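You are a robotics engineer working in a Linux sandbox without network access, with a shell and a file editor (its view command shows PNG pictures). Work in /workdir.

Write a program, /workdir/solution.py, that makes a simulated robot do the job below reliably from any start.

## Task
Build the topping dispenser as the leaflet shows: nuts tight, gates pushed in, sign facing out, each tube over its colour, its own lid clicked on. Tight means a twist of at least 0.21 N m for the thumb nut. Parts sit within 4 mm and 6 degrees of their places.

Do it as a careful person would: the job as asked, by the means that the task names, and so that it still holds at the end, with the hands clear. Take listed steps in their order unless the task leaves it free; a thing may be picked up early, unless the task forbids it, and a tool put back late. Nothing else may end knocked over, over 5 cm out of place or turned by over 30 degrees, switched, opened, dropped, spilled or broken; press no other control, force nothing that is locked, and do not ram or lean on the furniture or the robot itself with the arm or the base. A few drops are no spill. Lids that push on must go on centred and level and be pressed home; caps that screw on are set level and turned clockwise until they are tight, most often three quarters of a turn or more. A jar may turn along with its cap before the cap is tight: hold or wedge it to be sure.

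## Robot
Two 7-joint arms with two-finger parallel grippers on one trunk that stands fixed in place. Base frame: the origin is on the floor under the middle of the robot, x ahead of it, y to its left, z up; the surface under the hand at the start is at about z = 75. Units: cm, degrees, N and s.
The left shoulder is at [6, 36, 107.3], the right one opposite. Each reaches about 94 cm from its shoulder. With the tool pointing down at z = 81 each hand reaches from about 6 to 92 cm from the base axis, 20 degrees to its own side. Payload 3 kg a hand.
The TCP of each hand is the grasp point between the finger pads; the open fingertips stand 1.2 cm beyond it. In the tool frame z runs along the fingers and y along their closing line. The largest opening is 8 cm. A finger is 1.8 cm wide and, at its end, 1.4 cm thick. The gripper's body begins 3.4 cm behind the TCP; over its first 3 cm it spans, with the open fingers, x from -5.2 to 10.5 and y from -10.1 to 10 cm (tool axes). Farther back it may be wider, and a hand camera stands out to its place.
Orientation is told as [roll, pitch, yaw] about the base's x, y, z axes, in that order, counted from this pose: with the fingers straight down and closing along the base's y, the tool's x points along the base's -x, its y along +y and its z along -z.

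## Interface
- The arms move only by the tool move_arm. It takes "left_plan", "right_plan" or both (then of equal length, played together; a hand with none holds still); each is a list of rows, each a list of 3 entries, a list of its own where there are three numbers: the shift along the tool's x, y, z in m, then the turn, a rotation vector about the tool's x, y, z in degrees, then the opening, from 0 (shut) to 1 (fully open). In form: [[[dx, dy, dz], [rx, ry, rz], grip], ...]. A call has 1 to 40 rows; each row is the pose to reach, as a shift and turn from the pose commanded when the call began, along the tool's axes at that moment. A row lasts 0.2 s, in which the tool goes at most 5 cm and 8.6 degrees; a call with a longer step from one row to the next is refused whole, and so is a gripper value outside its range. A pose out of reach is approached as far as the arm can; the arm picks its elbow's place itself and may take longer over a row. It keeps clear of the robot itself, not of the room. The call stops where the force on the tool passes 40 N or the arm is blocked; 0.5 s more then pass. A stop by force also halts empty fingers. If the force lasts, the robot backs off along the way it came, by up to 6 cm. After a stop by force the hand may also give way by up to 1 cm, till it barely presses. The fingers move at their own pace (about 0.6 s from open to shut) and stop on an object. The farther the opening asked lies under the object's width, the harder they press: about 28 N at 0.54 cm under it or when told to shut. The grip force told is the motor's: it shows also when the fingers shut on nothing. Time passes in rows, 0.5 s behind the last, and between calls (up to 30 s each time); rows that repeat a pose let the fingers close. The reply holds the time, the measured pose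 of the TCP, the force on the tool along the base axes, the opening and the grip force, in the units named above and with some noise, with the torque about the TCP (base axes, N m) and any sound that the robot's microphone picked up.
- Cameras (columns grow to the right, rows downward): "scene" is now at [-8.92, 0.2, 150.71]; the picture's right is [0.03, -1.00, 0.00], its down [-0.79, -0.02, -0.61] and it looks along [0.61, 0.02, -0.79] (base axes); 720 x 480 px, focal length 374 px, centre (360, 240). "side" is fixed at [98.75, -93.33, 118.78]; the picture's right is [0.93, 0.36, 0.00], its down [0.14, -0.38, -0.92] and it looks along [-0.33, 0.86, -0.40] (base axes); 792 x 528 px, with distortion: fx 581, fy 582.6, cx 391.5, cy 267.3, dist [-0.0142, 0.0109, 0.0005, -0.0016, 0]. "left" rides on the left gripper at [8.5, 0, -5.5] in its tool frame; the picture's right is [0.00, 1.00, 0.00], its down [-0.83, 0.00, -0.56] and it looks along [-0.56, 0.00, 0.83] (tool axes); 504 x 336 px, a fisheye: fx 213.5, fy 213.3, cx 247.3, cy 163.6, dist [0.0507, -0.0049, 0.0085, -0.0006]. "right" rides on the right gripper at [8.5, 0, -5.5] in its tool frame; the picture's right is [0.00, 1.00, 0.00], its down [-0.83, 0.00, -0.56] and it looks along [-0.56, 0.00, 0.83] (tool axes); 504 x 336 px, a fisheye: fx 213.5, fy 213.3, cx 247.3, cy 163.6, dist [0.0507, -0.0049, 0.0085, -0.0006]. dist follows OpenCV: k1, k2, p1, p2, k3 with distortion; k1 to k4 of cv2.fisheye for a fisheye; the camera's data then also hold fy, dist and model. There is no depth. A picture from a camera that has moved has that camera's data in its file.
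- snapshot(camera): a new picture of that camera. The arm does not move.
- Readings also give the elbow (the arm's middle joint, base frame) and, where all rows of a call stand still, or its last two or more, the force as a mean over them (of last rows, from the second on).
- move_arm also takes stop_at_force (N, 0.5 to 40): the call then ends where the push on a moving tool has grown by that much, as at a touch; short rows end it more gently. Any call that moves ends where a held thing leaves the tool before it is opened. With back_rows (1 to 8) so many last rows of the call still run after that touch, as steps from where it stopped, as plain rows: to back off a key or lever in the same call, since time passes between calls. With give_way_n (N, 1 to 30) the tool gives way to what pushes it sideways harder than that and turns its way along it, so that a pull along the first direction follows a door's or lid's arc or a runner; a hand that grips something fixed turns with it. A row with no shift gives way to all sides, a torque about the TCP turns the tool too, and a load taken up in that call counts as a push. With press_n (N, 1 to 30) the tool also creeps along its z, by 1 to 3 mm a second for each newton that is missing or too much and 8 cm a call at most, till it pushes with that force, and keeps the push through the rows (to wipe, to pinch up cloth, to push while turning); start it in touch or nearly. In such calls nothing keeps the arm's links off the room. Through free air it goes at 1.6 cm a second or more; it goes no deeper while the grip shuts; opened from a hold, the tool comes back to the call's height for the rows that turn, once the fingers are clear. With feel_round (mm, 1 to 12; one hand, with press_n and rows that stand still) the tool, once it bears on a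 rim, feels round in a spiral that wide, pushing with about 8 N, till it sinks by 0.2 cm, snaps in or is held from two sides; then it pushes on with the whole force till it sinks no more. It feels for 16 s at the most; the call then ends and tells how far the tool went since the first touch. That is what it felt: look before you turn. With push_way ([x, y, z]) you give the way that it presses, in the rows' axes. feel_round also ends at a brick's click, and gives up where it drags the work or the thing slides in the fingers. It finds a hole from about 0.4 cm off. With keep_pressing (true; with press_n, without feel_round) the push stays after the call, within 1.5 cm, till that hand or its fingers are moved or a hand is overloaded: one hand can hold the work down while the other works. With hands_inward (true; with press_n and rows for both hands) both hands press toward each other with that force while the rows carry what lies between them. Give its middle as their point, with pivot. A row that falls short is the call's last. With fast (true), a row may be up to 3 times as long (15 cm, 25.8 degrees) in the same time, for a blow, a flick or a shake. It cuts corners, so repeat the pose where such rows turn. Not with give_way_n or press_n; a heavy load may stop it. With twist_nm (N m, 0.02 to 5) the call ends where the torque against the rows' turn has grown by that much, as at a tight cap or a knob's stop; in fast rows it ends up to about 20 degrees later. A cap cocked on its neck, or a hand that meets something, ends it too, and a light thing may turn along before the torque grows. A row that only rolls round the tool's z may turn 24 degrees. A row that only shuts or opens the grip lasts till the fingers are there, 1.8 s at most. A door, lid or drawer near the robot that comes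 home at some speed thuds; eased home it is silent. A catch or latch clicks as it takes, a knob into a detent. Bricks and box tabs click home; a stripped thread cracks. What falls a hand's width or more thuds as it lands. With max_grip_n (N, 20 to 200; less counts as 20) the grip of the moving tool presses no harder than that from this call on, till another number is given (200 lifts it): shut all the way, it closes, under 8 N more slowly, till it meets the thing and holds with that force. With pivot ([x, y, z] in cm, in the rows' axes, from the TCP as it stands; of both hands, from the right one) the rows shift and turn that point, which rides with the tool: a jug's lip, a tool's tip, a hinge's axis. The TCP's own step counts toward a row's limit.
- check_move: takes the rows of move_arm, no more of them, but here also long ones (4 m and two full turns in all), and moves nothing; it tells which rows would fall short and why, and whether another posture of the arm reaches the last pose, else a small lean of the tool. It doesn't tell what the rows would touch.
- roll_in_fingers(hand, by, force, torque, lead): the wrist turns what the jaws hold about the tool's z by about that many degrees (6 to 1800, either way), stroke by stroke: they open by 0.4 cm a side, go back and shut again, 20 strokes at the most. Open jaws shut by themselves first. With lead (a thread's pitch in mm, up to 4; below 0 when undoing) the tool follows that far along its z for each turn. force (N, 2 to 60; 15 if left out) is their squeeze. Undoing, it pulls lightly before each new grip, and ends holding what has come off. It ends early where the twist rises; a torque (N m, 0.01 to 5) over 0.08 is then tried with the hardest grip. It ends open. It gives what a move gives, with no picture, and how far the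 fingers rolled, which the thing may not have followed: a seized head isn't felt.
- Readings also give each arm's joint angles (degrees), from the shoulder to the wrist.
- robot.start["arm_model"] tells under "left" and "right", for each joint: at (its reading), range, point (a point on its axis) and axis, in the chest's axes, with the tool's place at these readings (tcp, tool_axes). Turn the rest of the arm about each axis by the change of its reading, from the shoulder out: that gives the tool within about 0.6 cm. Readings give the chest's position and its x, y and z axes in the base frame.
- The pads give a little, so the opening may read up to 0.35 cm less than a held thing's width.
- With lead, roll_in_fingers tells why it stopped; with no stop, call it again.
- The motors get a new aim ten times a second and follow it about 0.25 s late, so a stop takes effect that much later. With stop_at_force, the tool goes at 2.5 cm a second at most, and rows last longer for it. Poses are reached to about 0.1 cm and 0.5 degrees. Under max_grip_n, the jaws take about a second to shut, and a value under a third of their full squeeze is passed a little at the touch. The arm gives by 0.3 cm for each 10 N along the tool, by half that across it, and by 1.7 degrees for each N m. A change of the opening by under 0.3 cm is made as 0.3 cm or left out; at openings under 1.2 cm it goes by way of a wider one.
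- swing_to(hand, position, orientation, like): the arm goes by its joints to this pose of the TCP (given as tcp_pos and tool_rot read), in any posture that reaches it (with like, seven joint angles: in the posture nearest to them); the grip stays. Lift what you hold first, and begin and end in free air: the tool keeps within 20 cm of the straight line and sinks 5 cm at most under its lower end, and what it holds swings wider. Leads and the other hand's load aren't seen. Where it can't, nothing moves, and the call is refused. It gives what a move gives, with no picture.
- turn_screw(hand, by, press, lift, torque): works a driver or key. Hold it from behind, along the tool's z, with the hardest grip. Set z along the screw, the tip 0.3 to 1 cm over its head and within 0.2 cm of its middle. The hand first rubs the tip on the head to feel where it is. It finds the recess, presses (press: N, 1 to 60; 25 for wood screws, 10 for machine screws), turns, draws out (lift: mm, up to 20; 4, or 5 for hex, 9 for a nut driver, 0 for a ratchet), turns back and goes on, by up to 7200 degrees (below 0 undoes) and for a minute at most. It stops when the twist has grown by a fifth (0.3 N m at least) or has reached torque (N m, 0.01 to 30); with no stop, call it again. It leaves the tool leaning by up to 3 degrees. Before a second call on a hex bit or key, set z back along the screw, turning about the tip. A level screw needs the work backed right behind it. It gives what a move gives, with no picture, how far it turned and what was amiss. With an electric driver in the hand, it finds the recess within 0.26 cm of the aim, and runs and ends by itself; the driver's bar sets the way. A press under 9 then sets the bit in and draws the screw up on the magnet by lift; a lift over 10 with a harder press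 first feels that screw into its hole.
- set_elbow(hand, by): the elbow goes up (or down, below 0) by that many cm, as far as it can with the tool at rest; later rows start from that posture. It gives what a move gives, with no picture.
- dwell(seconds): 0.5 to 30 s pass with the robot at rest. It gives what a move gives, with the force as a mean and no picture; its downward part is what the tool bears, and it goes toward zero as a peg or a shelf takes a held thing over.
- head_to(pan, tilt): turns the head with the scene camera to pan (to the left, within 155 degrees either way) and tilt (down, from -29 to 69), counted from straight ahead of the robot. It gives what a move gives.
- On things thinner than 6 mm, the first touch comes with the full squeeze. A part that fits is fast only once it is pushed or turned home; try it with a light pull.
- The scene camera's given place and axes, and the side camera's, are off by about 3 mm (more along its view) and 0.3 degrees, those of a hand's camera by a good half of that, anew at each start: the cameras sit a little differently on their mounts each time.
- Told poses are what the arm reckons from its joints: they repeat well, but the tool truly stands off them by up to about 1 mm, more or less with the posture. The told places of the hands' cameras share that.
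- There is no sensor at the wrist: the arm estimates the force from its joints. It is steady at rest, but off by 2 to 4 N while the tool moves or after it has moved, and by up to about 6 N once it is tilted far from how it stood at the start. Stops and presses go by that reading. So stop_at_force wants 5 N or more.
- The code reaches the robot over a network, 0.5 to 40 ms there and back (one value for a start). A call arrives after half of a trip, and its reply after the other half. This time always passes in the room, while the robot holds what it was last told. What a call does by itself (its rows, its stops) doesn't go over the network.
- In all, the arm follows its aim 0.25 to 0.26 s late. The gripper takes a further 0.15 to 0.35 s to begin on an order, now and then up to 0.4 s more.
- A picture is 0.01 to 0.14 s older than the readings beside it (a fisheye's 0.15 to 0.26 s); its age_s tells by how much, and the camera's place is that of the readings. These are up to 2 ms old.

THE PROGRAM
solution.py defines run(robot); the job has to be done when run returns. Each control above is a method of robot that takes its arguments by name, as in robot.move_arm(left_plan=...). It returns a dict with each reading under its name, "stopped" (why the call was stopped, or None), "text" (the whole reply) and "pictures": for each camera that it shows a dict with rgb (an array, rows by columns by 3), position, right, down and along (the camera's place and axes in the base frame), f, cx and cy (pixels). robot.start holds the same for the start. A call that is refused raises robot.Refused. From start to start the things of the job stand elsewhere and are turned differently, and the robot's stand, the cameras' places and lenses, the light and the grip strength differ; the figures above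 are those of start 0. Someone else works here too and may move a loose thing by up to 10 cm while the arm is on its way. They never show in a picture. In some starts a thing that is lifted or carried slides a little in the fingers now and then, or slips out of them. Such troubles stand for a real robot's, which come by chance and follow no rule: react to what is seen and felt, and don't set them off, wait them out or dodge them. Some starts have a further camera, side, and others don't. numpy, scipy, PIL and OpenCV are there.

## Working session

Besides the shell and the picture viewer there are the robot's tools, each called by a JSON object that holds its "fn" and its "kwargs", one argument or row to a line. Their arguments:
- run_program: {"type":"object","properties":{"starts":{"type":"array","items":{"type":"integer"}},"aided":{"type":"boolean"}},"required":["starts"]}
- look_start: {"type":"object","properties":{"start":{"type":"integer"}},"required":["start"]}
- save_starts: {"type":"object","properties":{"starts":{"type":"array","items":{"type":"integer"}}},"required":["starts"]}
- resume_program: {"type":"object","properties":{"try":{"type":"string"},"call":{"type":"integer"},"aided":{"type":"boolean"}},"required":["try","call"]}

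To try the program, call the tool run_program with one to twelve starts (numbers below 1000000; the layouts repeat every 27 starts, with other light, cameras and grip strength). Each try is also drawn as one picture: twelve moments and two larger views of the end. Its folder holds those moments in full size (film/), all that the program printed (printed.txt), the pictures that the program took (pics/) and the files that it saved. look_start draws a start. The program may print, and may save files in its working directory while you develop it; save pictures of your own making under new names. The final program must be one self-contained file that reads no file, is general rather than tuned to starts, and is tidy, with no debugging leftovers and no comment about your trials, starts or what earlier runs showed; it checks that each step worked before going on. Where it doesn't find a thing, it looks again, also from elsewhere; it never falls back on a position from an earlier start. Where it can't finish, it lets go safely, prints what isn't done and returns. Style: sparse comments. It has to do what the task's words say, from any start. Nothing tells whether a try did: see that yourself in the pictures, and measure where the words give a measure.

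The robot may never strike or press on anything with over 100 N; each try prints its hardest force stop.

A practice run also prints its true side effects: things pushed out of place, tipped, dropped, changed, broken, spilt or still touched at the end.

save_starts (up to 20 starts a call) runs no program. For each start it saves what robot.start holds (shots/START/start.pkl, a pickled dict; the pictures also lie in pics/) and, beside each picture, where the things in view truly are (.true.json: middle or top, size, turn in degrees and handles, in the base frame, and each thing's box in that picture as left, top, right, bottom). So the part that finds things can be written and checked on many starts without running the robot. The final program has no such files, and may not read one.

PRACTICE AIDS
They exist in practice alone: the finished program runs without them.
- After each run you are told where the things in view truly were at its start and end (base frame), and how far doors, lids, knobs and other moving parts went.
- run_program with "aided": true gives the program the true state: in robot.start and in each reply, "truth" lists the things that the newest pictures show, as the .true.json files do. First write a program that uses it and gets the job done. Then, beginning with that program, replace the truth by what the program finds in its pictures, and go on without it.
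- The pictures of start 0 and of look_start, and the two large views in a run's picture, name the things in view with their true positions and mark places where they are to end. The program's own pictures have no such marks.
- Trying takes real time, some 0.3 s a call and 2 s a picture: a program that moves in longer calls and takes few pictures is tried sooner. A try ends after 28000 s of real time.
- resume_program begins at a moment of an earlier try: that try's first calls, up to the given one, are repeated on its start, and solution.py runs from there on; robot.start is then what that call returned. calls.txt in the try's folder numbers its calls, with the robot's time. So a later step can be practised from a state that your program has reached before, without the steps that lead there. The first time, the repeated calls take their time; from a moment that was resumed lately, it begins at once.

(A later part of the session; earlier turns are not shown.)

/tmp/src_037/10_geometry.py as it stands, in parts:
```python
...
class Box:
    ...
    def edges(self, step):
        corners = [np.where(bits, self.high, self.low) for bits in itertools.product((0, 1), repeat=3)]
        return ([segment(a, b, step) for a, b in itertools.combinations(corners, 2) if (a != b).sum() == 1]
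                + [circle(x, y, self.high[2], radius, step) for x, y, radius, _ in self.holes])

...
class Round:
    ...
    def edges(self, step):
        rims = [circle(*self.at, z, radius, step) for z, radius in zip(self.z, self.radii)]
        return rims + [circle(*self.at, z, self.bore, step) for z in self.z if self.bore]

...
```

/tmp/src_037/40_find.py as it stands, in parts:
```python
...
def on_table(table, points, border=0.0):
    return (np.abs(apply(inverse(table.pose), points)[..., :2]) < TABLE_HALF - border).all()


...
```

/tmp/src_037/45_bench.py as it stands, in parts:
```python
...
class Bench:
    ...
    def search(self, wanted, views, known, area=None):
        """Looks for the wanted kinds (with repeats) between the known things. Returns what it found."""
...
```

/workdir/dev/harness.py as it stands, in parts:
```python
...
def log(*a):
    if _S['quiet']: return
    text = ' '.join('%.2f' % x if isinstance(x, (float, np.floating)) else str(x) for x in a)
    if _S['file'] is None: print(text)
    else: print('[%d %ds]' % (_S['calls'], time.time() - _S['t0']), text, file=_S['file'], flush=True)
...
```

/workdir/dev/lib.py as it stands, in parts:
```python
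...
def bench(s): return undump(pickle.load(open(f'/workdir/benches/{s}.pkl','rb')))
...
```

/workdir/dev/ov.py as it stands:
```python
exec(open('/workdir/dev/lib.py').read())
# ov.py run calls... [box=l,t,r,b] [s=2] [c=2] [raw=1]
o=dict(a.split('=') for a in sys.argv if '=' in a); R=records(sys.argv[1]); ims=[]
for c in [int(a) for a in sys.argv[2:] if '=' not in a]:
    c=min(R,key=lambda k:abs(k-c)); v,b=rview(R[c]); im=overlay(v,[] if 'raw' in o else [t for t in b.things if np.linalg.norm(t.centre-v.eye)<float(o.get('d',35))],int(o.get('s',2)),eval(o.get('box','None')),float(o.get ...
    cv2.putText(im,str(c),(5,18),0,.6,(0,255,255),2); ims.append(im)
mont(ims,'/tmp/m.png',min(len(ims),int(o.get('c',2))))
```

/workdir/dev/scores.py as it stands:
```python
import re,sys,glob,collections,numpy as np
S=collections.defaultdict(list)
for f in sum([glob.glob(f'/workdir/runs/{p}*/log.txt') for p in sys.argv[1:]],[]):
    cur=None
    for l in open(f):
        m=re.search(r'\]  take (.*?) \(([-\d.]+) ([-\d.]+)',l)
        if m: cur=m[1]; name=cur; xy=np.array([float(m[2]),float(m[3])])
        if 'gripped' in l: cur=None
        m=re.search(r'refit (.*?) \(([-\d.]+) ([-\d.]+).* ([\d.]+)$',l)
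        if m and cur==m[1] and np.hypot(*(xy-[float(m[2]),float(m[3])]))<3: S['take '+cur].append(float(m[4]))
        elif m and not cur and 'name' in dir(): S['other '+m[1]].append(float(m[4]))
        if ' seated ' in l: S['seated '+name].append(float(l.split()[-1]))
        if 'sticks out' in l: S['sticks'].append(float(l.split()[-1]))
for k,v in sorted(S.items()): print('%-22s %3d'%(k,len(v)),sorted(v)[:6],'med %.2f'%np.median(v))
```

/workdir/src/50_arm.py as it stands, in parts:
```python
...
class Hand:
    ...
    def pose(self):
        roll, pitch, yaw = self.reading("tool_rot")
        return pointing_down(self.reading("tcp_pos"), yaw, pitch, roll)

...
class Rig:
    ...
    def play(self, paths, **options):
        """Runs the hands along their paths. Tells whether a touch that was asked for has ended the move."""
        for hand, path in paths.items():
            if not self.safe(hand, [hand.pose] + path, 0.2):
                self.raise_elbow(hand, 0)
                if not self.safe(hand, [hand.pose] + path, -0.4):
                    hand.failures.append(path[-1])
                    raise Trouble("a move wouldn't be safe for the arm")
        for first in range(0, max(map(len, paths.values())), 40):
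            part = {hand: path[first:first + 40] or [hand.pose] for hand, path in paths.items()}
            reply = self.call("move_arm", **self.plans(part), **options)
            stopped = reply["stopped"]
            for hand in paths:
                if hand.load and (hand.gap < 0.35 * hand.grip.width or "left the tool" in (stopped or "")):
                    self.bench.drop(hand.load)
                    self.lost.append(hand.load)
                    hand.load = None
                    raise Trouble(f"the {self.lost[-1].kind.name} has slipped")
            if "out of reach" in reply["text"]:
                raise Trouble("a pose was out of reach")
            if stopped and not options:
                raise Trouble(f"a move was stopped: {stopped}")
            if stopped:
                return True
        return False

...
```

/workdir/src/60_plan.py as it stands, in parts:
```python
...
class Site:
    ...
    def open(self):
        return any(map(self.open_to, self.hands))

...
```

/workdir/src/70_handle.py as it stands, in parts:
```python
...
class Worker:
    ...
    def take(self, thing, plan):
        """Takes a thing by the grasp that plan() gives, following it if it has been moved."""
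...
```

View /tmp/m.png

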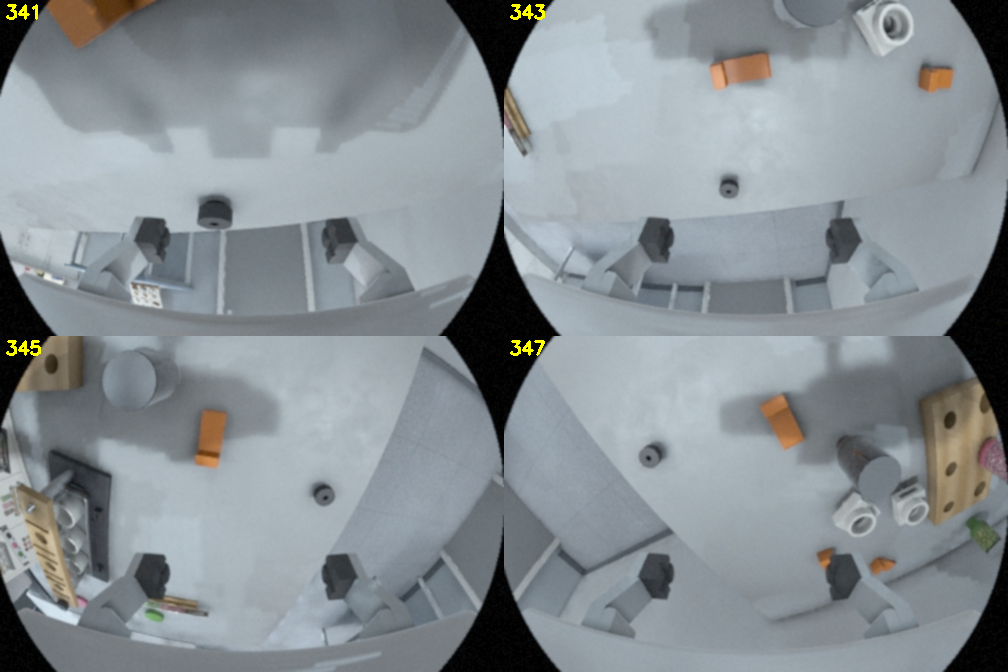

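```bash
cd /workdir && grep "searched thumb nut" runs/039_start130/log.txt | cut -c1-420; sed -n 70,140p dev/lib.py | cut -c1-260 | grep -A12 -E "^def (builder|why)"; sed -n 1,94p src/50_arm.py
```

```text
[347 1100s]   searched thumb nut [89.81 22.36 75.89] [('(94.82 17.14 76.43|139.8 t90.0)', 0.36), ('(95.33 18.15 76.77|0.0 t180.0)', 0.32), ('(95.19 18.14 75.00|-0.0 t0.0)', 0.31), ('(89.79 22.32 75.00|0.0 t0.0)', 0.0), ('(95.95 18.04 74.90|0.1 t0.5)', 0.64)]
def builder(f):
    b=Builder(FakeRobot()); st=pickle.load(open('/workdir/runs/'+f+'.pkl','rb')); restore(b,st)
    for h in b.rig.hands: b.rig.reply.update({h.name+'_tcp_pos':h.rest[:3,3].tolist(),h.name+'_tool_rot':[0,0,0],h.name+'_joint angles':h.posture(h.rest)[0]})
    b.rig.reply.update(st.get('reply',{})); return b
def why(S,n=6):
    """best near-misses of a site"""
    rig=S.rig; out=[]
    for p,g,h in itertools.product(PITCHES,S.grips,rig.hands):
        for y in g.yaws if g.pitches[0]<=p<=g.pitches[1] else ():
            for sy in S.turns:
                t=sy@tool_on_part(g,y,p)
                if lean_of(t)>S.most_lean+3 or h.slack(t)<-3: continue
                own=h.balls(t,g.width+g.play); r=rig.rooms(own,S.things); o=rig.other(h); ap=rig.rooms(np.vstack([coarse(own)+(0,0,z,0) for z in range(0,26,3)]),rig.bench.tall)
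                m={'slack':h.slack(t)-.4,'slack12':h.slack(raised(t,12))-.4,'table':over_table(own)-.1,'self':rig.rooms(own,[S.part])[0]-.1,S.things[r.argmin()].kind.name:r.min()-.35,'arms':rig.arms_apart({h:raised(t,12),o:o.rest})-3,'app_'+rig.bench.tall[ap.a
                out.append((-sum(min(v,0) for v in m.values()),'%s %s y%d p%d lean%.0f yaw%.0f '%(h.name,np.round(g.centre,1),y,p,lean_of(t),yaw_of(t))+' '.join('%s%.1f'%kv for kv in m.items() if kv[1]<0)))
    print(S.part.kind.name,P(S.part.pose),sum(o[0]==0 for o in out),'open'); [print('  ',o[1]) for o in sorted(out)[:n]]


# ---------------------------------------------------------------- arms

FINGERS_DOWN = np.diag([-1.0, 1.0, -1.0, 1.0])
UPPER_ARM, FOREARM, FOREARM_KINK = 32.66, 39.28, np.radians(12.1)
WRIST_OFFSET, FLANGE_TO_TCP = 8.8, 21.0
FOREARM_BALLS = np.array([(0, 0, 5.7), (0, 4, 5.7), (0, 8, 6), (5, 9, 4.8), (10, 8, 4.6), (15, 6.5, 5), (19, 3.5, 6.2),
                          (23, 0, 6.5), (29, 0, 6.5)])  # back from the wrist, toward the side link, radius
ARM_BALLS = 18
JOINT_MARGINS = (8, 8, 8, 2, 8, 8, 6)
RISES = np.array([0, 3, 6, 10, 15, 21, 28])
FULLY_OPEN, FINGERTIP = 8.0, 1.2
GENTLE, FIRM = 20, 200
PICTURE_AGE = 0.4


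def pointing_down(position, yaw=0.0, pitch=0.0, roll=0.0):
    return shift(*position) @ turn(z=yaw) @ turn(y=pitch) @ turn(x=roll) @ FINGERS_DOWN


def lean_of(tool):
    return 180 - tilt_of(tool)


def balls(points, radius):
    return np.column_stack([points, np.full(len(points), radius)])


@lru_cache(maxsize=None)
def hand_balls(gap):
    """The hand and the last link as balls (x, y, z, radius) in the tool frame."""
    body = [Box(span(2.2), span(10), (-5, -3.5)), Box(span(2.9), span(10), (-10.5, -5.5)),
            Box((-5.1, -3), span(1.5), (-7.7, -4.1)), Box((7.5, 10.4), span(1.4), (-8, -4.7)),
            Box((3, 8), span(1), (-10, -7.5))]
    parts = [balls(solid.skin(1.0), 0.3) for solid in body]
    for side in SIDES:
        for thickness, z in ((1.4, (-0.9, 1.2)), (1.9, (-1.9, -1.3)), (2.5, (-3.4, -2.2))):
            parts.append(balls(Box(span(0.9), (side * gap / 2, side * (gap / 2 + thickness)), z).skin(0.5), 0))
    parts += [balls([(0, 0, z) for z in (-13, -17, -21, -25)], 5), balls([(-5, 5 * side, -12.6) for side in SIDES], 2.5)]
    return np.vstack(parts)


def coarse(own):
    """Fewer and larger balls for an arm."""
    return np.vstack([own[:-ARM_BALLS:7] + (0, 0, 0, 0.5), own[-ARM_BALLS:]])


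def clearance(first, second):
    return (cdist(first[:, :3], second[:, :3]) - first[:, 3:] - second[:, 3]).min()


def over_table(own):
    return (own[:, 2] - own[:, 3]).min() - TABLE_Z


class Hand:
    """One arm: its readings, what it holds and where it can go."""

    def __init__(self, rig, name):
        self.rig, self.name = rig, name
        self.side = 1 if name == "left" else -1
        self.shoulder = np.array(rig.reply["chest position"]) + (6, 36 * self.side, 0)
        self.opening = FULLY_OPEN
        picture, told = rig.reply["pictures"][name], np.eye(4)
        told[:3] = np.column_stack([picture[key] for key in ("right", "down", "along", "position")])
        self.mount = inverse(self.pose) @ told
        self.grey = self.load = self.hold = self.grip = None
        self.failures, self.alone = [], {self: np.eye(4)}
        self.model = {key: np.array(value, float) for key, value in rig.robot.start["arm_model"][name].items()}

    def reading(self, key):
        return np.array(self.rig.reply[f"{self.name}_{key}"], float)

    @property
    def pose(self):
        roll, pitch, yaw = self.reading("tool_rot")
        return pointing_down(self.reading("tcp_pos"), yaw, pitch, roll)

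    @property
    def gap(self):
        return float(self.reading("finger_gap"))

    @property
    def rest(self):
        outward = self.side * self.rig.bench.table.pose[1, 3] + TABLE_HALF[1] - 16
        return pointing_down((46, self.side * np.clip(outward, 37, 50), 112))

    def posture(self, pose):
        """The joint angles with the elbow up, the slack to their limits, and the elbow, wrist and forearm axis."""
        along = pose[:3, 2]
        flange = pose[:3, 3] - FLANGE_TO_TCP * along
        crank = unit((flange - self.shoulder) * (1, 1, 0))
        for _ in range(3):
```

```bash
cd /workdir && grep -E "refit stand|draw " runs/039_start131/log.txt | head -24 | sed -E 's/  +/ /g' | cut -c1-150; python dev/ov.py 039_start131 159 161 163 s=1 c=2
```

```text
[35 156s] refit stand (62.48 -24.28 75.00|-88.9 t0.0) [0.02 0.02 0. 0. 0. 0.04] 0.59
[127 532s] refit stand (62.50 -24.13 75.00|-89.4 t0.0) [-0.06 0.06 0. 0. 0. -0.26] 0.65
[130 537s] draw towed left (62.50 -24.13 75.00|-89.4 t0.0) (59.48 -21.07 75.00|-79.4 t0.0) 1.77
[142 562s] refit stand (59.57 -21.39 75.00|-78.9 t0.0) [ 0.09 -0.32 0. 0. 0. 0.57] 0.65
[147 572s] refit stand (59.62 -21.44 75.00|-78.9 t0.0) [ 0.06 -0.05 0. 0. 0. -0.07] 0.68
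[150 577s] draw swung right (59.62 -21.44 75.00|-78.9 t0.0) (47.92 9.64 75.00|120.0 t0.0) 1.77
[163 620s] refit stand (46.69 9.06 75.00|114.6 t0.0) [-1.23 -0.58 0. 0. 0. -5.42] 0.32
[251 903s] refit stand (45.71 8.67 75.00|110.5 t0.0) [-0.98 -0.4 0. 0. 0. -4.08] 0.65
[312 1105s] refit stand (45.71 8.68 75.00|110.6 t0.0) [0.01 0.01 0. 0. 0. 0.06] 0.66
[373 1303s] refit stand (45.70 8.68 75.00|110.5 t0.0) [-0.01 0. 0. 0. 0. -0.07] 0.62
[431 1527s] refit stand (45.70 8.68 75.00|110.5 t0.0) [-0.01 0. 0. 0. 0. 0.02] 0.64
[489 1729s] refit stand (45.66 8.68 75.00|110.5 t0.0) [-0.04 -0. 0. 0. 0. -0. ] 0.64
[546 1913s] refit stand (45.66 8.68 75.00|110.5 t0.0) [-0. 0. 0. 0. 0. 0.03] 0.64
[608 2086s] refit stand (45.71 8.68 75.00|110.5 t0.0) [ 0.05 0. 0. 0. 0. -0.01] 0.66
[722 2447s] refit stand (45.72 8.66 75.00|110.6 t0.0) [ 0.01 -0.02 0. 0. 0. 0.04] 0.62
[822 2727s] refit stand (45.71 8.63 75.00|110.6 t0.0) [-0. -0.03 0. 0. 0. -0.02] 0.62
[868 2845s] refit stand (45.71 8.63 75.00|110.6 t0.0) [0. 0. 0. 0. 0. 0.] 0.58
[870 2848s] refit stand (45.71 8.63 75.00|110.6 t0.0) [0. 0. 0. 0. 0. 0.] 0.57
[933 3111s] refit stand (45.79 8.72 75.00|110.5 t0.0) [ 0.08 0.09 0. 0. 0. -0.07] 0.63
[1004 3362s] refit stand (45.71 8.71 75.00|110.5 t0.0) [-0.07 -0.01 0. 0. 0. -0.02] 0.63
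[1142 3808s] refit stand (45.75 8.69 75.00|110.6 t0.0) [ 0.04 -0.02 0. 0. 0. 0.09] 0.62
[1220 4091s] refit stand (45.71 8.71 75.00|110.5 t0.0) [-0.03 0.02 0. 0. 0. -0.06] 0.62
[1289 4377s] refit stand (45.54 8.71 75.00|111.1 t0.0) [-0.17 0.01 0. 0. 0. 0.56] 0.63
[1468 4977s] refit stand (45.59 8.68 75.00|111.2 t0.0) [ 0.05 -0.04 0. 0. 0. 0.16] 0.70
```

View /tmp/m.png

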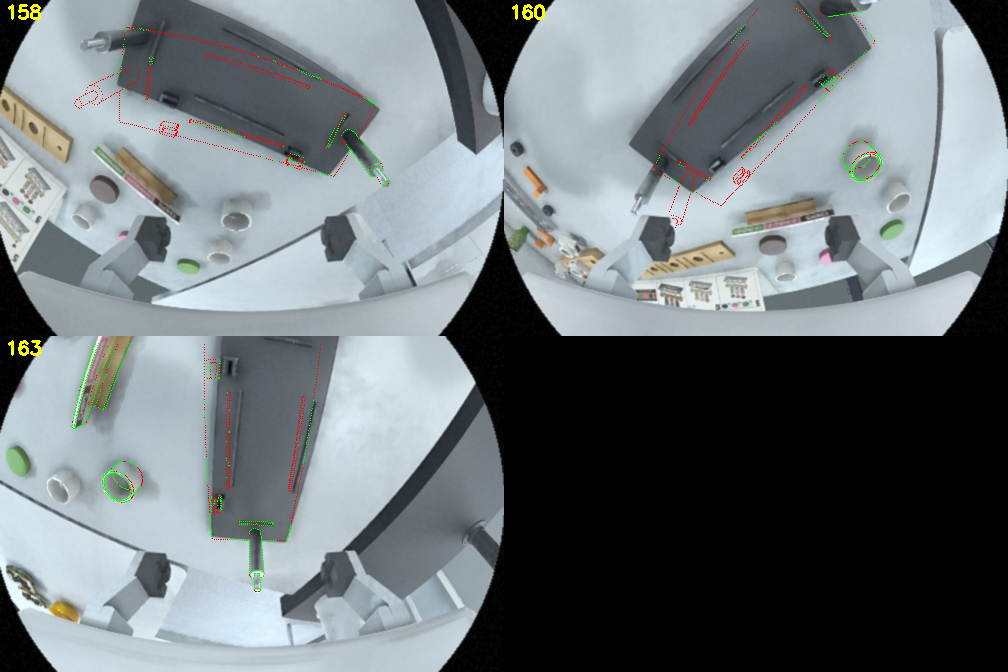

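```bash
cd /workdir && cat > dev/slips.py <<'E'
import re,glob,sys
import numpy as np
for f in sorted(glob.glob('runs/0[3-9]*/log.txt')):
    if int(f[5:8])<int(sys.argv[1]): continue
    L=open(f).read().splitlines(); take=None
    for i,l in enumerate(L):
        m=re.search(r"take (.*?) \((\S+) (\S+) (\S+)\|.*centre=\(([^)]*)\)",l.replace('np.float64(',''))
        if m: take=m
        if 'held thing left' in l and 'TROUBLE' not in l and take and 'slipped' in ''.join(L[i+1:i+3]):
            h=re.search(r"\((left|right) hand\)",l).group(1); p=np.array(eval(re.search(h+r" (\[[^]]*\])",l).group(1)))
            try: gz=float(take.group(5).split(',')[2])
            except: gz=2
            nxt=next((re.search(r"take .*? (\(.*?\))",x).group(1) for x in L[i+1:] if ' take '+take.group(1) in x),'-')
            q=re.findall(r"-?[\d.]+",nxt); d=np.hypot(float(q[0])-p[0],float(q[1])-p[1]) if q else -1
            print(f[5:-8].replace('_start','/'),'%-11s'%take.group(1),'at (%.0f %.0f) h %.1f'%(p[0],p[1],p[2]-75-gz),'-> %.0f cm'%d,nxt)
E
python dev/slips.py 35; python dev/scores.py 039 2>&1 | tail -16 | cut -c1-200
```

```text
036/81 bridge      at (71 -44) h 17.0 -> 14 cm (64.74 -31.55 75.00|108.4 t0.0)
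036/85 sign holder at (68 10) h 2.0 -> 0 cm (68.43 9.93 75.08|-94.4 t0.7)
037/110 slide gate  at (53 -24) h 2.1 -> 3 cm (53.30 -21.08 75.03|-1.9 t0.6)
037/113 valve body  at (48 9) h 1.1 -> 0 cm (48.01 8.97 75.00|176.5 t0.0)
037/115 crumb tray  at (50 2) h 5.1 -> 3 cm (46.24 1.56 75.00|62.2 t0.0)
037/115 crumb tray  at (57 14) h 5.1 -> 6 cm (53.60 9.58 76.82|-71.7 t9.3)
037/115 thumb nut   at (38 3) h 2.4 -> 6 cm (38.64 -2.94 75.00|0.0 t0.0)
037/115 thumb nut   at (38 11) h 2.4 -> 3 cm (38.17 7.99 75.00|0.0 t0.0)
037/118 crumb tray  at (80 -12) h 2.0 -> 3 cm (82.54 -13.88 75.00|60.7 t0.0)
037/118 crumb tray  at (59 8) h 3.0 -> 4 cm (62.58 7.48 76.20|80.1 t0.3)
037/121 slide gate  at (74 -2) h 5.5 -> 4 cm (75.07 2.16 75.00|0.9 t0.0)
039/122 valve body  at (42 53) h 5.0 -> 38 cm (76.89 38.63 75.00|126.2 t0.0)
039/122 valve body  at (71 33) h 6.4 -> 3 cm (72.27 35.09 75.00|177.1 t0.0)
039/122 valve body  at (71 32) h 6.6 -> 3 cm (72.17 34.92 75.00|177.6 t0.0)
039/122 slide gate  at (76 1) h 3.2 -> 3 cm (75.86 -1.11 75.01|137.9 t0.2)
039/122 sign holder at (61 -24) h 0.8 -> 0 cm (60.48 -23.83 75.01|84.2 t0.2)
039/123 tube        at (71 20) h 11.0 -> 6 cm (73.80 24.57 75.00|0.0 t0.0)
039/123 tube        at (68 16) h 10.3 -> 5 cm (70.97 19.95 75.00|0.0 t0.0)
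039/124 valve body  at (90 28) h 12.0 -> -1 cm -
039/127 valve body  at (58 48) h 2.7 -> 0 cm (58.03 47.67 75.65|-90.3 t0.0)
039/127 tube        at (50 25) h 11.9 -> 26 cm (56.09 -0.73 75.00|0.0 t0.0)
039/129 crumb tray  at (57 8) h 9.5 -> 4 cm (61.00 8.35 76.20|89.9 t0.0)
039/133 valve body  at (43 37) h 9.4 -> 49 cm (87.06 14.64 75.00|135.6 t0.0)
039/133 valve body  at (75 25) h 11.0 -> 21 cm (95.11 22.05 75.85|-99.0 t56.0)
039/133 valve body  at (72 12) h 7.1 -> 22 cm (82.03 -7.86 75.85|-140.3 t56.0)
seated slide gate       30 [0.36, 0.39, 0.44, 0.48, 0.49, 0.49] med 0.54
seated thumb nut        23 [0.59, 0.6, 0.61, 0.61, 0.63, 0.63] med 0.65
seated tube             28 [0.53, 0.55, 0.56, 0.57, 0.58, 0.58] med 0.63
seated valve body       32 [0.48, 0.49, 0.52, 0.54, 0.54, 0.54] med 0.61
sticks                  40 [0.42, 0.43, 0.44, 0.44, 0.44, 0.44] med 0.51
take bridge             30 [0.48, 0.51, 0.51, 0.52, 0.52, 0.52] med 0.57
take brown lid          22 [0.26, 0.33, 0.47, 0.48, 0.53, 0.54] med 0.60
take crumb tray         40 [0.14, 0.35, 0.42, 0.43, 0.48, 0.54] med 0.61
take cup               114 [0.06, 0.2, 0.54, 0.55, 0.55, 0.55] med 0.66
take green lid          20 [0.57, 0.61, 0.63, 0.63, 0.64, 0.64] med 0.69
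take pink lid           20 [0.56, 0.61, 0.63, 0.63, 0.64, 0.65] med 0.67
take sign holder        44 [0.36, 0.38, 0.38, 0.41, 0.41, 0.41] med 0.51
take slide gate        106 [0.42, 0.44, 0.48, 0.48, 0.5, 0.5] med 0.64
take thumb nut          56 [0.0, 0.58, 0.59, 0.6, 0.61, 0.63] med 0.67
take tube               67 [0.19, 0.4, 0.43, 0.48, 0.49, 0.49] med 0.57
take valve body         98 [0.43, 0.48, 0.5, 0.51, 0.53, 0.53] med 0.64
```

```bash
cd /workdir && cat > /tmp/mc.py <<'E'
exec(open('/workdir/dev/lib.py').read())
rng=np.random.default_rng(0); D=[]; edges=[]
for s in range(27):
    b=bench(s); edges.append(round(b.table.pose[0,3]+40.5))
    for t in b.loose:
        for _ in range(60):
            a=rng.uniform(0,7); p=t.centre+rng.uniform(4,10)*np.array([np.cos(a),np.sin(a),0])
            if on_table(b.table,p,5): D.append(np.hypot(p[0]-6,abs(p[1])-36))
D=np.array(D); print(edges); print([(d,round(100*(D>d).mean(),2)) for d in (86,88,89,90,91,92,93,94,96)])
E
python /tmp/mc.py
cat > dev/movers.py <<'E'
import re,glob,sys
import numpy as np
for f in sorted(glob.glob('runs/0[3-9]*/log.txt')):
    if int(f[5:8])<int(sys.argv[1]): continue
    last=None; out=[]
    for l in open(f):
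        if 'TROUBLE' in l and 'slipped' in l or 'STEP' in l or '  hold ' in l: last=None
        m=re.search(r"\[(\d+) .* take (.*?) \((\S+) (\S+) (\S+)\|",l)
        if m:
            p=np.array([float(m.group(3)),float(m.group(4))])
            if last and last[0]==m.group(2) and np.linalg.norm(p-last[1])>1.5: out.append('%s %s %s>%s %.1f'%(m.group(1),m.group(2),last[1].round(),p.round(),np.linalg.norm(p-last[1])))
            last=m.group(2),p
    if out: print(f[5:-8],out)
E
python dev/movers.py 36; sed -n 100,149p src/20_parts.py | grep -A8 -E "def (tube|cup)_shape"; grep -n "class Kind" -A48 src/20_parts.py | sed -n 1,75p
```

```text
[102, 107, 107, 102, 108, 102, 102, 103, 102, 103, 102, 107, 102, 102, 102, 102, 100, 103, 102, 102, 102, 102, 102, 103, 102, 102, 102]
[(86, np.float64(4.11)), (88, np.float64(2.65)), (89, np.float64(2.08)), (90, np.float64(1.57)), (91, np.float64(1.13)), (92, np.float64(0.82)), (93, np.float64(0.52)), (94, np.float64(0.32)), (96, np.float64(0.05))]
036_start81 ['99 pink lid [ 65. -17.]>[ 77. -16.] 12.1']
036_start96 ['82 cup [61. -4.]>[54. -1.] 7.5']
037_start110 ['370 valve body [75. 36.]>[46. 43.] 29.4']
037_start111 ['130 cup [ 43. -22.]>[ 45. -14.] 8.5']
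037_start112 ['65 cup [76. 19.]>[78. 14.] 5.2', '672 slide gate [ 46. -20.]>[ 44. -32.] 12.1']
037_start113 ['48 brown lid [ 38. -20.]>[ 41. -24.] 5.0']
037_start114 ['454 slide gate [77. 43.]>[86. 43.] 9.6']
037_start115 ['177 thumb nut [ 44. -22.]>[ 39. -17.] 7.7']
037_start116 ['196 bridge [50.  8.]>[48.  8.] 1.7']
037_start120 ['507 slide gate [79. 49.]>[85. 49.] 6.1']
039_start122 ['133 crumb tray [ 80. -20.]>[ 84. -22.] 5.0']
039_start126 ['177 cup [ 48. -26.]>[ 51. -33.] 7.7']
039_start127 ['131 cup [ 46. -23.]>[ 41. -24.] 5.0']
039_start128 ['116 cup [ 51. -16.]>[ 45. -23.] 9.5']
039_start129 ['99 crumb tray [ 80. -26.]>[ 76. -31.] 6.3']
039_start131 ['88 cup [ 48. -15.]>[49. -5.] 9.3']
def cup_shape():
    return Shape([Round((0, 0.33), 2.45), Round((0.33, 3.15), 2.45, "grey", bore=2.16)], step=0.2)


def gate_shape():
    return Shape([Box(span(1.39), (-1.85, 2.88), (0, 0.7), "orange"),
                  Box(span(1.39), (2.88, 3.19), (0.17, 0.53), drawn=False),
                  Box(span(1.36), (-3.18, -1.85), (0, 2.53), "orange")],
                 [segment((-1.39, 3.19, z), (1.39, 3.19, z), 0.2) for z in (0.17, 0.53)], step=0.2)
--
def tube_shape():
    return Shape([Round((0, 1.85), 1.48, "filled"), Round((1.85, 3.05), (1.48, 2.45), "filled"),
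                  Round((3.05, 7.5), 2.45, "filled"), Round((7.5, 8.9), 2.45), Round((8.9, 9.1), 2.45, "grey")],
                 [circle(0, 0, 3.05, 2.45, 0.2)], step=0.2)


34:class Kind:
35-    name: str
36-    shape: Shape
37-    period: int = 360  # of its symmetry about z, 0 if it is round
38-    grips: tuple = ()
39-    tipped: tuple = ()  # other ways to lie than upright
40-    rights_itself: tuple = ()  # tilts from which it drops to a less tipped way to lie
41-    leads: tuple = ((0, 0, 0),)  # the points that enter its seat first
42-    twins: tuple = ()  # turns after which it looks nearly the same
43-    deck: float = None  # the height at which a fallen part may lie on it
44-
45-    @cached_property
46-    def symmetries(self):
47-        return [turn(z=yaw) for yaw in range(0, 360, self.period or 15)]
48-
49-    def resting(self, rotation):
50-        return shift(z=-apply(rotation, self.shape.skin)[:, 2].min()) @ rotation
51-
52-    def tilted(self, pose, tilt):
53-        """A pose on the table like the given one, but with another tilt."""
54-        return raised(self.resting(pose @ turn(*tilt_axis(pose) * (tilt - tilt_of(pose)))), TABLE_Z)
55-
56-    def less_tipped(self, pose):
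57-        """The poses in which a part that is turned back from this one may be let go, the most upright first."""
58-        ups = np.array([(way @ symmetry)[2, :3] for way in self.tipped for symmetry in self.symmetries])
59-        tilts = [tilt for tilt in map(round, map(tilt_of, self.tipped))
60-                 if tilt < tilt_of(pose) - 20 and (ups @ self.tilted(pose, tilt)[2, :3]).max() > 0.98]
61-        tilts += [tilt for tilt in self.rights_itself if tilt < tilt_of(pose) - 50]
62-        return [self.tilted(pose, tilt) for tilt in sorted({0, *tilts})]
63-
64-    def settled(self, pose):
65-        return self.tilted(pose, max(tilt for tilt in (0, *map(tilt_of, self.tipped)) if tilt < tilt_of(pose) + 5))
66-
67-
68-@dataclass(eq=False)
69-class Thing:
70-    kind: Kind
71-    pose: np.ndarray
72-    score: float = 1.0
73-    flavour: str = None
74-    parent: "Thing" = None
75-
76-    @property
77-    def centre(self):
78-        return apply(self.pose, self.kind.shape.centre)
79-
80-    def distance(self, points):
81-        return self.kind.shape.distance(apply(inverse(self.pose), points))
82-
```

```bash
cd /workdir && cat > dev/seated.py <<'E'
import re,glob,sys,collections
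import numpy as np
D=collections.defaultdict(list)
for f in sorted(sum((glob.glob(f'runs/{r}_*/log.txt') for r in sys.argv[1:]),[])):
    for l in open(f):
        m=re.search(r"STEP \d+ (.*)",l)
        if m: step=m.group(1).split()[-1]
        m=re.search(r"seated \[(.*)\] (\S+)",l)
        if m: D[step].append((np.array(m.group(1).split(),float),f[14:-8]))
for k,v in D.items():
    d=sorted((round(np.linalg.norm(x[:3]),2),s) for x,s in v); a=sorted((round(np.linalg.norm(x[3:]),1),s) for x,s in v)
    print(k,len(v),'d med %.2f'%d[len(d)//2][0],' '.join('%.2f/%s'%x for x in d[-4:]),'| a med %.1f'%a[len(a)//2][0],' '.join('%.1f/%s'%x for x in a[-4:]))
E
python dev/seated.py 037 039; python dev/scores.py 039 2>&1 | head -22 | cut -c1-120; cat dev/ed.py; cat dev/harness.py | cut -c1-200
```

```text
tray 25 d med 0.09 0.14/115 0.14/121 0.28/110 0.49/131 | a med 0.9 1.7/126 3.3/131 3.6/115 8.1/110
cup 73 d med 0.14 0.34/133 0.39/131 0.48/131 0.52/131 | a med 1.1 4.1/131 4.3/131 4.7/131 4.9/131
bridge 23 d med 0.13 0.17/119 0.17/122 0.17/132 0.20/112 | a med 0.4 0.7/111 0.8/122 0.9/128 1.4/118
nut 45 d med 0.65 0.71/129 0.72/118 0.73/125 0.78/131 | a med 0.5 1.1/129 1.3/111 1.3/117 1.5/125
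body 62 d med 0.09 0.16/132 0.17/117 0.17/119 0.18/111 | a med 0.7 1.2/117 1.2/132 1.3/117 1.3/129
gate 60 d med 0.19 0.41/133 0.43/120 0.44/127 0.49/127 | a med 1.9 4.8/112 5.4/120 6.0/121 6.5/119
tube 58 d med 0.22 0.32/131 0.35/114 0.36/112 0.38/125 | a med 0.8 1.1/126 1.1/129 1.4/119 1.4/131
lid 59 d med 0.16 0.36/125 0.38/125 0.41/110 0.45/125 | a med 1.0 2.6/128 3.2/125 3.7/125 4.0/120
sign 18 d med 0.17 0.20/110 0.25/126 0.27/133 0.34/112 | a med 5.0 5.2/120 5.3/121 5.4/128 5.4/132
other bridge           196 [0.34, 0.37, 0.38, 0.38, 0.4, 0.4] med 0.59
other brown lid         13 [0.32, 0.56, 0.57, 0.58, 0.58, 0.62] med 0.62
other crumb tray       143 [0.42, 0.49, 0.49, 0.49, 0.5, 0.5] med 0.58
other cup               34 [0.51, 0.52, 0.53, 0.54, 0.55, 0.55] med 0.62
other green lid         13 [0.64, 0.65, 0.67, 0.68, 0.69, 0.69] med 0.72
other pink lid          12 [0.66, 0.7, 0.72, 0.73, 0.73, 0.74] med 0.74
other rack              11 [0.66, 0.67, 0.68, 0.69, 0.69, 0.69] med 0.69
other sign              37 [0.33, 0.34, 0.36, 0.41, 0.42, 0.42] med 0.48
other sign holder       30 [0.42, 0.44, 0.44, 0.44, 0.46, 0.46] med 0.51
other slide gate        35 [0.54, 0.54, 0.55, 0.55, 0.56, 0.56] med 0.60
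other stand            188 [0.2, 0.22, 0.24, 0.32, 0.44, 0.45] med 0.55
other thumb nut         23 [0.46, 0.53, 0.54, 0.54, 0.55, 0.58] med 0.63
other tube             101 [0.31, 0.34, 0.36, 0.38, 0.4, 0.4] med 0.56
other valve body       155 [0.47, 0.52, 0.52, 0.53, 0.54, 0.54] med 0.64
seated bridge           12 [0.63, 0.64, 0.65, 0.66, 0.67, 0.68] med 0.68
seated brown lid        12 [0.07, 0.12, 0.44, 0.53, 0.59, 0.59] med 0.59
seated crumb tray       12 [0.54, 0.54, 0.55, 0.55, 0.6, 0.6] med 0.61
seated cup              37 [0.54, 0.57, 0.57, 0.58, 0.6, 0.6] med 0.63
seated green lid         9 [0.65, 0.67, 0.67, 0.67, 0.68, 0.68] med 0.68
seated pink lid          9 [0.62, 0.63, 0.65, 0.66, 0.68, 0.68] med 0.68
seated sign holder       9 [0.65, 0.67, 0.67, 0.69, 0.7, 0.7] med 0.70
seated slide gate       30 [0.36, 0.39, 0.44, 0.48, 0.49, 0.49] med 0.54
def ed(p,*pairs):
    p='/workdir/'+p if '/' in p else __import__('glob').glob(f'/workdir/src/{p}*.py')[0]; s=open(p).read()
    for a,b in zip(pairs[::2],pairs[1::2]):
        assert s.count(a)>=1,(p,a); s=s.replace(a,b)
    open(p,'w').write(s)
def cut(p,a,b,new=''):
    p=__import__('glob').glob(f'/workdir/src/{p}*.py')[0]; s=open(p).read(); i=s.index(a); j=s.index(b,i+1) if b else len(s)
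    open(p,'w').write(s[:i]+new+s[j:])


# ---- practice harness
import sys, time, pickle, traceback
cv2.setNumThreads(1)
np.set_printoptions(suppress=True, linewidth=200, precision=2)
KINDS = {k.name: k for k in list(globals().values()) + LIDS if isinstance(k, Kind)}
_S = dict(file=None, t0=time.time(), calls=0, pics=0, quiet=False)
def log(*a):
    if _S['quiet']: return
    text = ' '.join('%.2f' % x if isinstance(x, (float, np.floating)) else str(x) for x in a)
    if _S['file'] is None: print(text)
    else: print('[%d %ds]' % (_S['calls'], time.time() - _S['t0']), text, file=_S['file'], flush=True)
def P(pose): return '(%.2f %.2f %.2f|%.1f t%.1f)' % (*pose[:3, 3], yaw_of(pose), tilt_of(pose))
def dump(bench):
    if _S['file']:
        pickle.dump([(t.kind.name, t.pose, t.score, t.flavour) for t in [bench.table, bench.wall] + bench.things], open('bench_%04d.pkl' % _S['calls'], 'wb'))
def undump(rows):
    b = Bench.__new__(Bench); b.table, b.wall, *b.things = [Thing(KINDS[r[0]], np.array(r[1]), *r[2:4]) for r in rows]; rim = b.table.surface()[:, :2]; b.area = rim.min(0) - 2, rim.max(0) + 2; return 
def overlay(v, things, s=2, box=None, gamma=.8):
    im = cv2.resize(np.clip(255 * (v.rgb[..., ::-1] / 255) ** gamma, 0, 255).astype('u1'), None, fx=s, fy=s, interpolation=cv2.INTER_CUBIC)
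    v = copy.copy(v); v.carried = []
    for t in things:
        m = Matches(v, t.kind.shape, t.pose, 4, [(u.kind.shape, u.pose) for u in things if u is not t])
        tr = m.trust() / m.weight
        for p, w in zip(m.pixels, tr): cv2.circle(im, tuple(np.round((p + .5) * s - .5).astype(int).tolist()), 1 if s > 1 else 0, (0, 255, 0) if w > .4 else (0, 0, 255), -1)
    return im if box is None else im[box[1] * s:box[3] * s, box[0] * s:box[2] * s]
_call, _look = Rig.call, Rig.look
def _flush(rig):
    last = _S.pop('view', None)
    if last and _S['file']:
        n, v, hand, gap = last
        with open('views.pkl', 'ab') as f:
            pickle.dump(dict(call=n, pic=_S['pics'], hand=hand.name, tool=v.tool, mount=inverse(v.tool) @ v.pose, gap=gap, grey=v.grey,
                things=[(t.kind.name, t.pose, t.score, t.flavour) for t in [rig.bench.table, rig.bench.wall] + rig.bench.things] if rig.bench else None), f)
def _logged(self, control, **a):
    _flush(self)
    r = _call(self, control, **a); _S['calls'] += 1
    if control == 'snapshot' and _S['file']:
        p = r['pictures'][a['camera']]; p = dict({k: p[k] for k in ('f', 'fy', 'cx', 'cy', 'dist')}, jpg=cv2.imencode('.jpg', np.asarray(p['rgb'])[..., ::-1], [cv2.IMWRITE_JPEG_QUALITY, 96, cv2.IMWRIT
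        with open('jpg_%02d.pkl' % (_S['calls'] // 100), 'ab') as f: pickle.dump((_S['calls'], p), f)
    extra = [l for l in r['text'].split('\n') if l and not l.startswith(('left_', 'right_', 'chest', 'head', 'clock'))]
    opts = {k: v for k, v in a.items() if not k.endswith('_plan')}
    if control != 'snapshot' and (r['stopped'] or opts):
        h = a.get('hand') or ('left' if 'left_plan' in a else 'right')
        log('   ', control, {k: np.round(v, 2).tolist() if isinstance(v, (list, float)) else v for k, v in opts.items()}, h, self.reply[h + '_tcp_pos'], 'F', self.reply[h + '_contact_force'], 'T', sel
    elif any('sound' in l.lower() or 'heard' in l.lower() for l in extra): log('   ', control, ' | '.join(extra)[:300])
    return r
def _looked(self, hand):
    v = _look(self, hand); _S['rig'] = self; _S['pics'] += 1; _S['view'] = (_S['calls'], v, hand, hand.gap); return v
Rig.call, Rig.look = _logged, _looked
_run = run
def run(robot):
    _S['file'] = open('log.txt', 'w'); _S['t0'] = time.time(); _S['calls'] = _S['pics'] = 0
    st = globals().get('RESUME')
    if st:
        _S['calls'] = st['calls']; fake = dict(right=[1, 0, 0], down=[0, 1, 0], along=[0, 0, 1], position=[0, 0, 0])
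        robot.start.update(pictures=dict(left=fake, right=fake), arm_model=dict(left=st['hands'][0][3], right=st['hands'][1][3]))
    try: (globals().get('practice') or _run)(robot)
    except Exception: log(traceback.format_exc()); print(traceback.format_exc()[-250:])
    if 'rig' in _S: _flush(_S['rig'])
    log('end; cpu', time.process_time())

def _state(b):
    T = [b.bench.table, b.bench.wall] + b.bench.things
    return dict(step=_S['step'], calls=_S['calls'], reply={k: v for k, v in b.rig.reply.items() if k.startswith(('left_', 'right_', 'chest'))}, things=[(t.kind.name, t.pose, t.score, t.flavour, T.inde
        fitted={(k.name, p): T.index(t) for (k, p), t in b.fitted.items()}, hands=[(h.mount, h.grey, h.opening, h.model) for h in b.rig.hands],
        rest={k: v for k, v in vars(b).items() if isinstance(v, np.ndarray)})
def restore(b, st):
    b.bench = b.rig.bench = undump(st['things']); b.bench.area = st['area']; b.planner = Planner(b.rig)
    T = [b.bench.table, b.bench.wall] + b.bench.things
    for t, r in zip(T, st['things']): t.parent = T[r[4]] if r[4] else None
    b.fitted = {(KINDS[k], p): T[i] for (k, p), i in st['fitted'].items()}
    for h, r in zip(b.rig.hands, st['hands']): h.mount, h.grey, h.opening, h.model = r
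    vars(b).update(st['rest'])
def skip(b, name):
    _S['step'] = _S.get('step', -1) + 1
    st = globals().get('RESUME')
    if st and _S['step'] < st['step'] or _S['step'] > globals().get('LAST', 99) + 1 or _S['step'] in globals().get('SKIP', ()): return True
    if st and _S['step'] == st['step']: restore(b, st)
    log('STEP', _S['step'], name)
    if b.bench: pickle.dump(_state(b), open('state_%02d.pkl' % _S['step'], 'wb'))
    return _S['step'] > globals().get('LAST', 99)
```

```bash
cd /workdir && for r in 037_start113 039_start127 039_start122; do grep -B3 -A1 "held thing left" runs/$r/log.txt | grep -vE "elbow|TROUBLE" | sed -E "s/ T \[[^]]*\]//; s/  +/ /g; s/move_arm //; s/stops so far[^|]*\|?//; s/; the commanded.*//" | cut -c1-170 | grep -E "gripped|left the"; done; grep -n "def between" -A12 src/10_geometry.py; grep -h "SLID" runs/037_*/log.txt runs/039_*/log.txt | sed -E 's/  +/ /g' | cut -c1-110 | head -12
```

```text
[111 519s] gripped 4.01 19.4 [-2.2 1.2 1.4] [ 0.01 0.05 0. -0.14 -0.17 -0.03]
[359 1534s] gripped 4.97 19.3 [-0.3 1.9 3. ] [-0.01 0.02 0.03 0. 0. 0.33]
[682 2748s] gripped 4.99 19.0 [-1.7 4. 1.1] [ 0.02 -0.01 0.06 0.28 -0. 0.27]
[351 1167s] gripped 4.79 20.2 [ 2.4 -0.2 -1.2] [ 0. -0.05 -0.04 -0.19 -0.02 0.27]
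[544 1764s] gripped 4.97 18.0 [2.7 0.9 0.5] [-0.03 -0.04 0.02 0.1 -0.1 -0.3 ]
[574 1829s] gripped 5.00 20.7 [ 3.8 -1.6 2.2] [-0.01 0. -0.11 0.02 0.4 0. ]
[630 1930s] gripped 1.37 19.8 [ 1. -0.6 -1.2] [ 0.01 -0.04 0.06 0.05 0.08 0.05]
[1040 3410s] gripped 1.80 33.8 [-0.3 0. 3.5] [ 0.02 0.02 0.04 -0.18 0.22 0.09]
77:def between(start, end, step, turn_step, long_way=False):
78-    change = difference(start, end)
79-    if long_way:
80-        change[3:] -= 360 * unit(change[3:])
81-    count = max(1, int(np.ceil(max(np.linalg.norm(change[:3]) / step, np.linalg.norm(change[3:]) / turn_step))))
82-    return [nudged(start, change * k / count) for k in range(1, count + 1)]
83-
84-
85-def yaw_of(pose):
86-    return np.degrees(np.arctan2(pose[1, 0], pose[0, 0]))
87-
88-
89-def tilt_of(pose):
[163 612s] hold [ 0.07 -0.01] 0.50 SLID [-0.08 -0.01 0. -0. -1.62 0. ] 0.51 SLID [-0.05 -0.02 -0.02 0.1 -1.58 
[215 713s] hold [0.01 0.03] 0.49 SLID [-0. -0.01 0.09 0. -0.16 0. ] 0.54 SLID [-0.06 -0. 0.11 -0.09 -0.04 -0.1
[408 1416s] hold [-0.07 0. ] 0.43 SLID [-0.01 -0.01 -0.19 0. -0.86 0. ] 0.48 SLID [ 0.05 0. -0.22 -0.17 -0.88 
[427 1447s] hold [ 0.12 -0.03] 0.43 SLID [-0.09 -0.01 0.08 0. -1.55 0. ] 0.53 SLID [-0.13 0.06 0.13 -0.92 -1.4
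[449 1498s] hold [0.05 0.02] 0.51 SLID [-0.02 -0. -0.01 0. -1.01 -0. ] 0.54 SLID [-0.06 -0. 0. 0.31 -0.99 -0.0
[472 1533s] hold [ 0.01 -0. ] 0.50 SLID [ 0.21 0. 0.08 -0. 3.56 0. ] 0.52 SLID [ 0.23 -0.02 0.07 0.24 3.56 0.0
[553 1716s] hold [0.07 0. ] 0.62 SLID [-0.02 0. 0.05 -0. -0.74 -0. ] 0.62 SLID [-0.04 0. 0.06 -0.08 -0.78 -0.0
[599 2028s] hold [-0.1 0. ] 0.50 SLID [-0.06 0. -0.02 -0. -1.72 -0. ] 0.52 SLID [-0.21 -0. 0.06 0.3 -1.93 -0.1
[669 2387s] hold [-0.07 -0. ] 0.56 SLID [-0.05 -0. -0.01 -0. -1.43 -0. ] 0.60 SLID [-0.19 -0.01 0.06 0.02 -1.5
[738 2745s] hold [0.08 0.01] 0.40 SLID [-0.22 0.03 -0.59 -0. -1.72 0. ] 0.39 SLID [ 0.07 -0.02 -0.04 0.12 -2.4
[851 3069s] hold [0.16 0.01] 0.43 SLID [ 0.03 0.01 0.26 0. 1.15 -0. ] 0.59 SLID [-0.04 -0. 0.32 0.14 0.61 0.01
[169 650s] hold [0.09 0.01] 0.48 SLID [-0.09 -0.01 0.06 -0. -1.62 0. ] 0.49 SLID [-0.02 -0.01 0.02 0.15 -1.42 
```

```bash
cd /workdir && grep -h -A1 "held thing left" runs/03[79]_*/log.txt | grep -v "a move was" | sed -E "s/ F .* gap/ gap/; s/  +/ /g; s/move_arm //; s/stops so far[^|]*\|?//; s/\((left|right) hand.*//; s/\[[0-9]+ [0-9]+s\] TROUBLE the//" | tr '\n' ' ' | sed 's/-- /\n/g' | cut -c1-140
```

```text
[510 1609s] {} right [53.27, -23.98, 79.07] gap 2.32 right joints allow a turn about the tool's z of: [230.0, -180.0] | stopped in row 4  [5
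[126 552s] {} right [62.94, -24.09, 84.33] gap 0.00 right joints allow a turn about the tool's z of: [170.0, -230.0] | stopped in row 12  [1
[150 658s] {} right [58.82, -18.84, 84.37] gap 0.00 right joints allow a turn about the tool's z of: [160.0, -240.0] | stopped in row 13  [1
[176 731s] {} left [54.92, -12.87, 84.28] gap 0.00 left joints allow a turn about the tool's z of: [300.0, -80.0] | stopped in row 13  [177 
[202 802s] {} left [50.96, -4.97, 84.39] gap 0.00 left joints allow a turn about the tool's z of: [300.0, -100.0] | stopped in row 15  [203 
[115 529s] {'stop_at_force': 6} left [48.01, 9.01, 81.83] gap 3.09 left joints allow a turn about the tool's z of: [270.0, -140.0] | stopped
[50 359s] {} left [49.64, 2.1, 82.27] gap 0.00 left joints allow a turn about the tool's z of: [170.0, -230.0] | stopped in row 3  [50 359s]
[79 521s] {} left [57.42, 13.61, 82.24] gap 0.00 left joints allow a turn about the tool's z of: [200.0, -200.0] | stopped in row 10  [79 52
[191 831s] {} left [38.3, 2.87, 78.99] gap 1.03 left joints allow a turn about the tool's z of: [280.0, -100.0] | stopped in row 9  [191 831
[219 912s] {} left [38.15, 10.85, 79.01] gap 2.35 left joints allow a turn about the tool's z of: [280.0, -100.0] | stopped in row 8  [219 9
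[47 219s] {} right [79.65, -12.34, 79.18] gap 0.00 right joints allow a turn about the tool's z of: [170.0, -180.0] | stopped in row 4  [47 
[86 336s] {} right [58.79, 8.3, 80.15] gap 0.00 right joints allow a turn about the tool's z of: [180.0, -200.0] | stopped in row 1  [86 336
[542 1611s] {} right [74.22, -1.51, 82.46] gap 1.38 right joints allow a turn about the tool's z of: [210.0, -140.0] | stopped in row 4  [54
[353 1172s] {} left [42.25, 53.36, 83.72] gap 1.80 left joints allow a turn about the tool's z of: [190.0, -190.0] | stopped in row 5   valv
[546 1768s] {} left [71.13, 32.82, 85.09] gap 2.84 left joints allow a turn about the tool's z of: [240.0, -160.0] | stopped in row 4   valv
[576 1833s] {} left [71.05, 32.5, 85.29] gap 4.39 left joints allow a turn about the tool's z of: [230.0, -160.0] | stopped in row 4   valve
[632 1938s] {} left [76.36, 1.44, 80.59] gap 0.00 left joints allow a turn about the tool's z of: [40.0, -320.0] | stopped in row 22   slide
[1041 3411s] {} right [60.52, -23.72, 77.8] gap 1.80 right joints allow a turn about the tool's z of: [220.0, -180.0] |  stopped in row 2   
[771 2693s] {} left [70.84, 19.59, 93.38] gap 1.68 left joints allow a turn about the tool's z of: [220.0, -160.0] | stopped in row 7   tube
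[804 2740s] {} left [68.42, 15.66, 92.66] gap 2.20 left joints allow a turn about the tool's z of: [220.0, -170.0] | stopped in row 5   tube
[363 1463s] {} left [90.17, 28.42, 92.77] gap 2.05 left joints allow a turn about the tool's z of: [190.0, -170.0] | heard: thud | stopped i
[134 508s] {} left [56.02, -11.67, 84.34] gap 0.00 left joints allow a turn about the tool's z of: [320.0, -60.0] | stopped in row 12  [135 
[160 621s] {} left [50.99, -7.2, 84.34] gap 0.00 left joints allow a turn about the tool's z of: [320.0, -80.0] | stopped in row 12  [161 62
[187 711s] {} left [46.69, -2.05, 84.36] gap 0.00 left joints allow a turn about the tool's z of: [320.0, -90.0] | stopped in row 13  [188 7
[360 1536s] {} left [58.05, 47.72, 81.39] gap 4.06 left joints allow a turn about the tool's z of: [330.0, -80.0] | stopped in row 4   valve
[684 2751s] {} left [50.49, 24.83, 94.3] gap 3.80 left joints allow a turn about the tool's z of: [110.0, -210.0] |  stopped in row 8   tube
[111 469s] {} right [57.26, 8.39, 86.62] gap 0.00 right joints allow a turn about the tool's z of: [190.0, -190.0] | heard: thud | stopped i
[438 1560s] {} left [43.13, 37.29, 90.16] gap 2.51 left joints allow a turn about the tool's z of: [210.0, -110.0] | stopped in row 5   valv
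[534 1759s] {} left [74.6, 25.11, 89.72] gap 3.99 left joints allow a turn about the tool's z of: [110.0, -250.0] | stopped in row 5   valve
[592 1902s] {} left [72.5, 11.56, 85.77] gap 2.89 left joints allow a turn about the tool's z of: [240.0, -130.0] | stopped in row 7   valve
```

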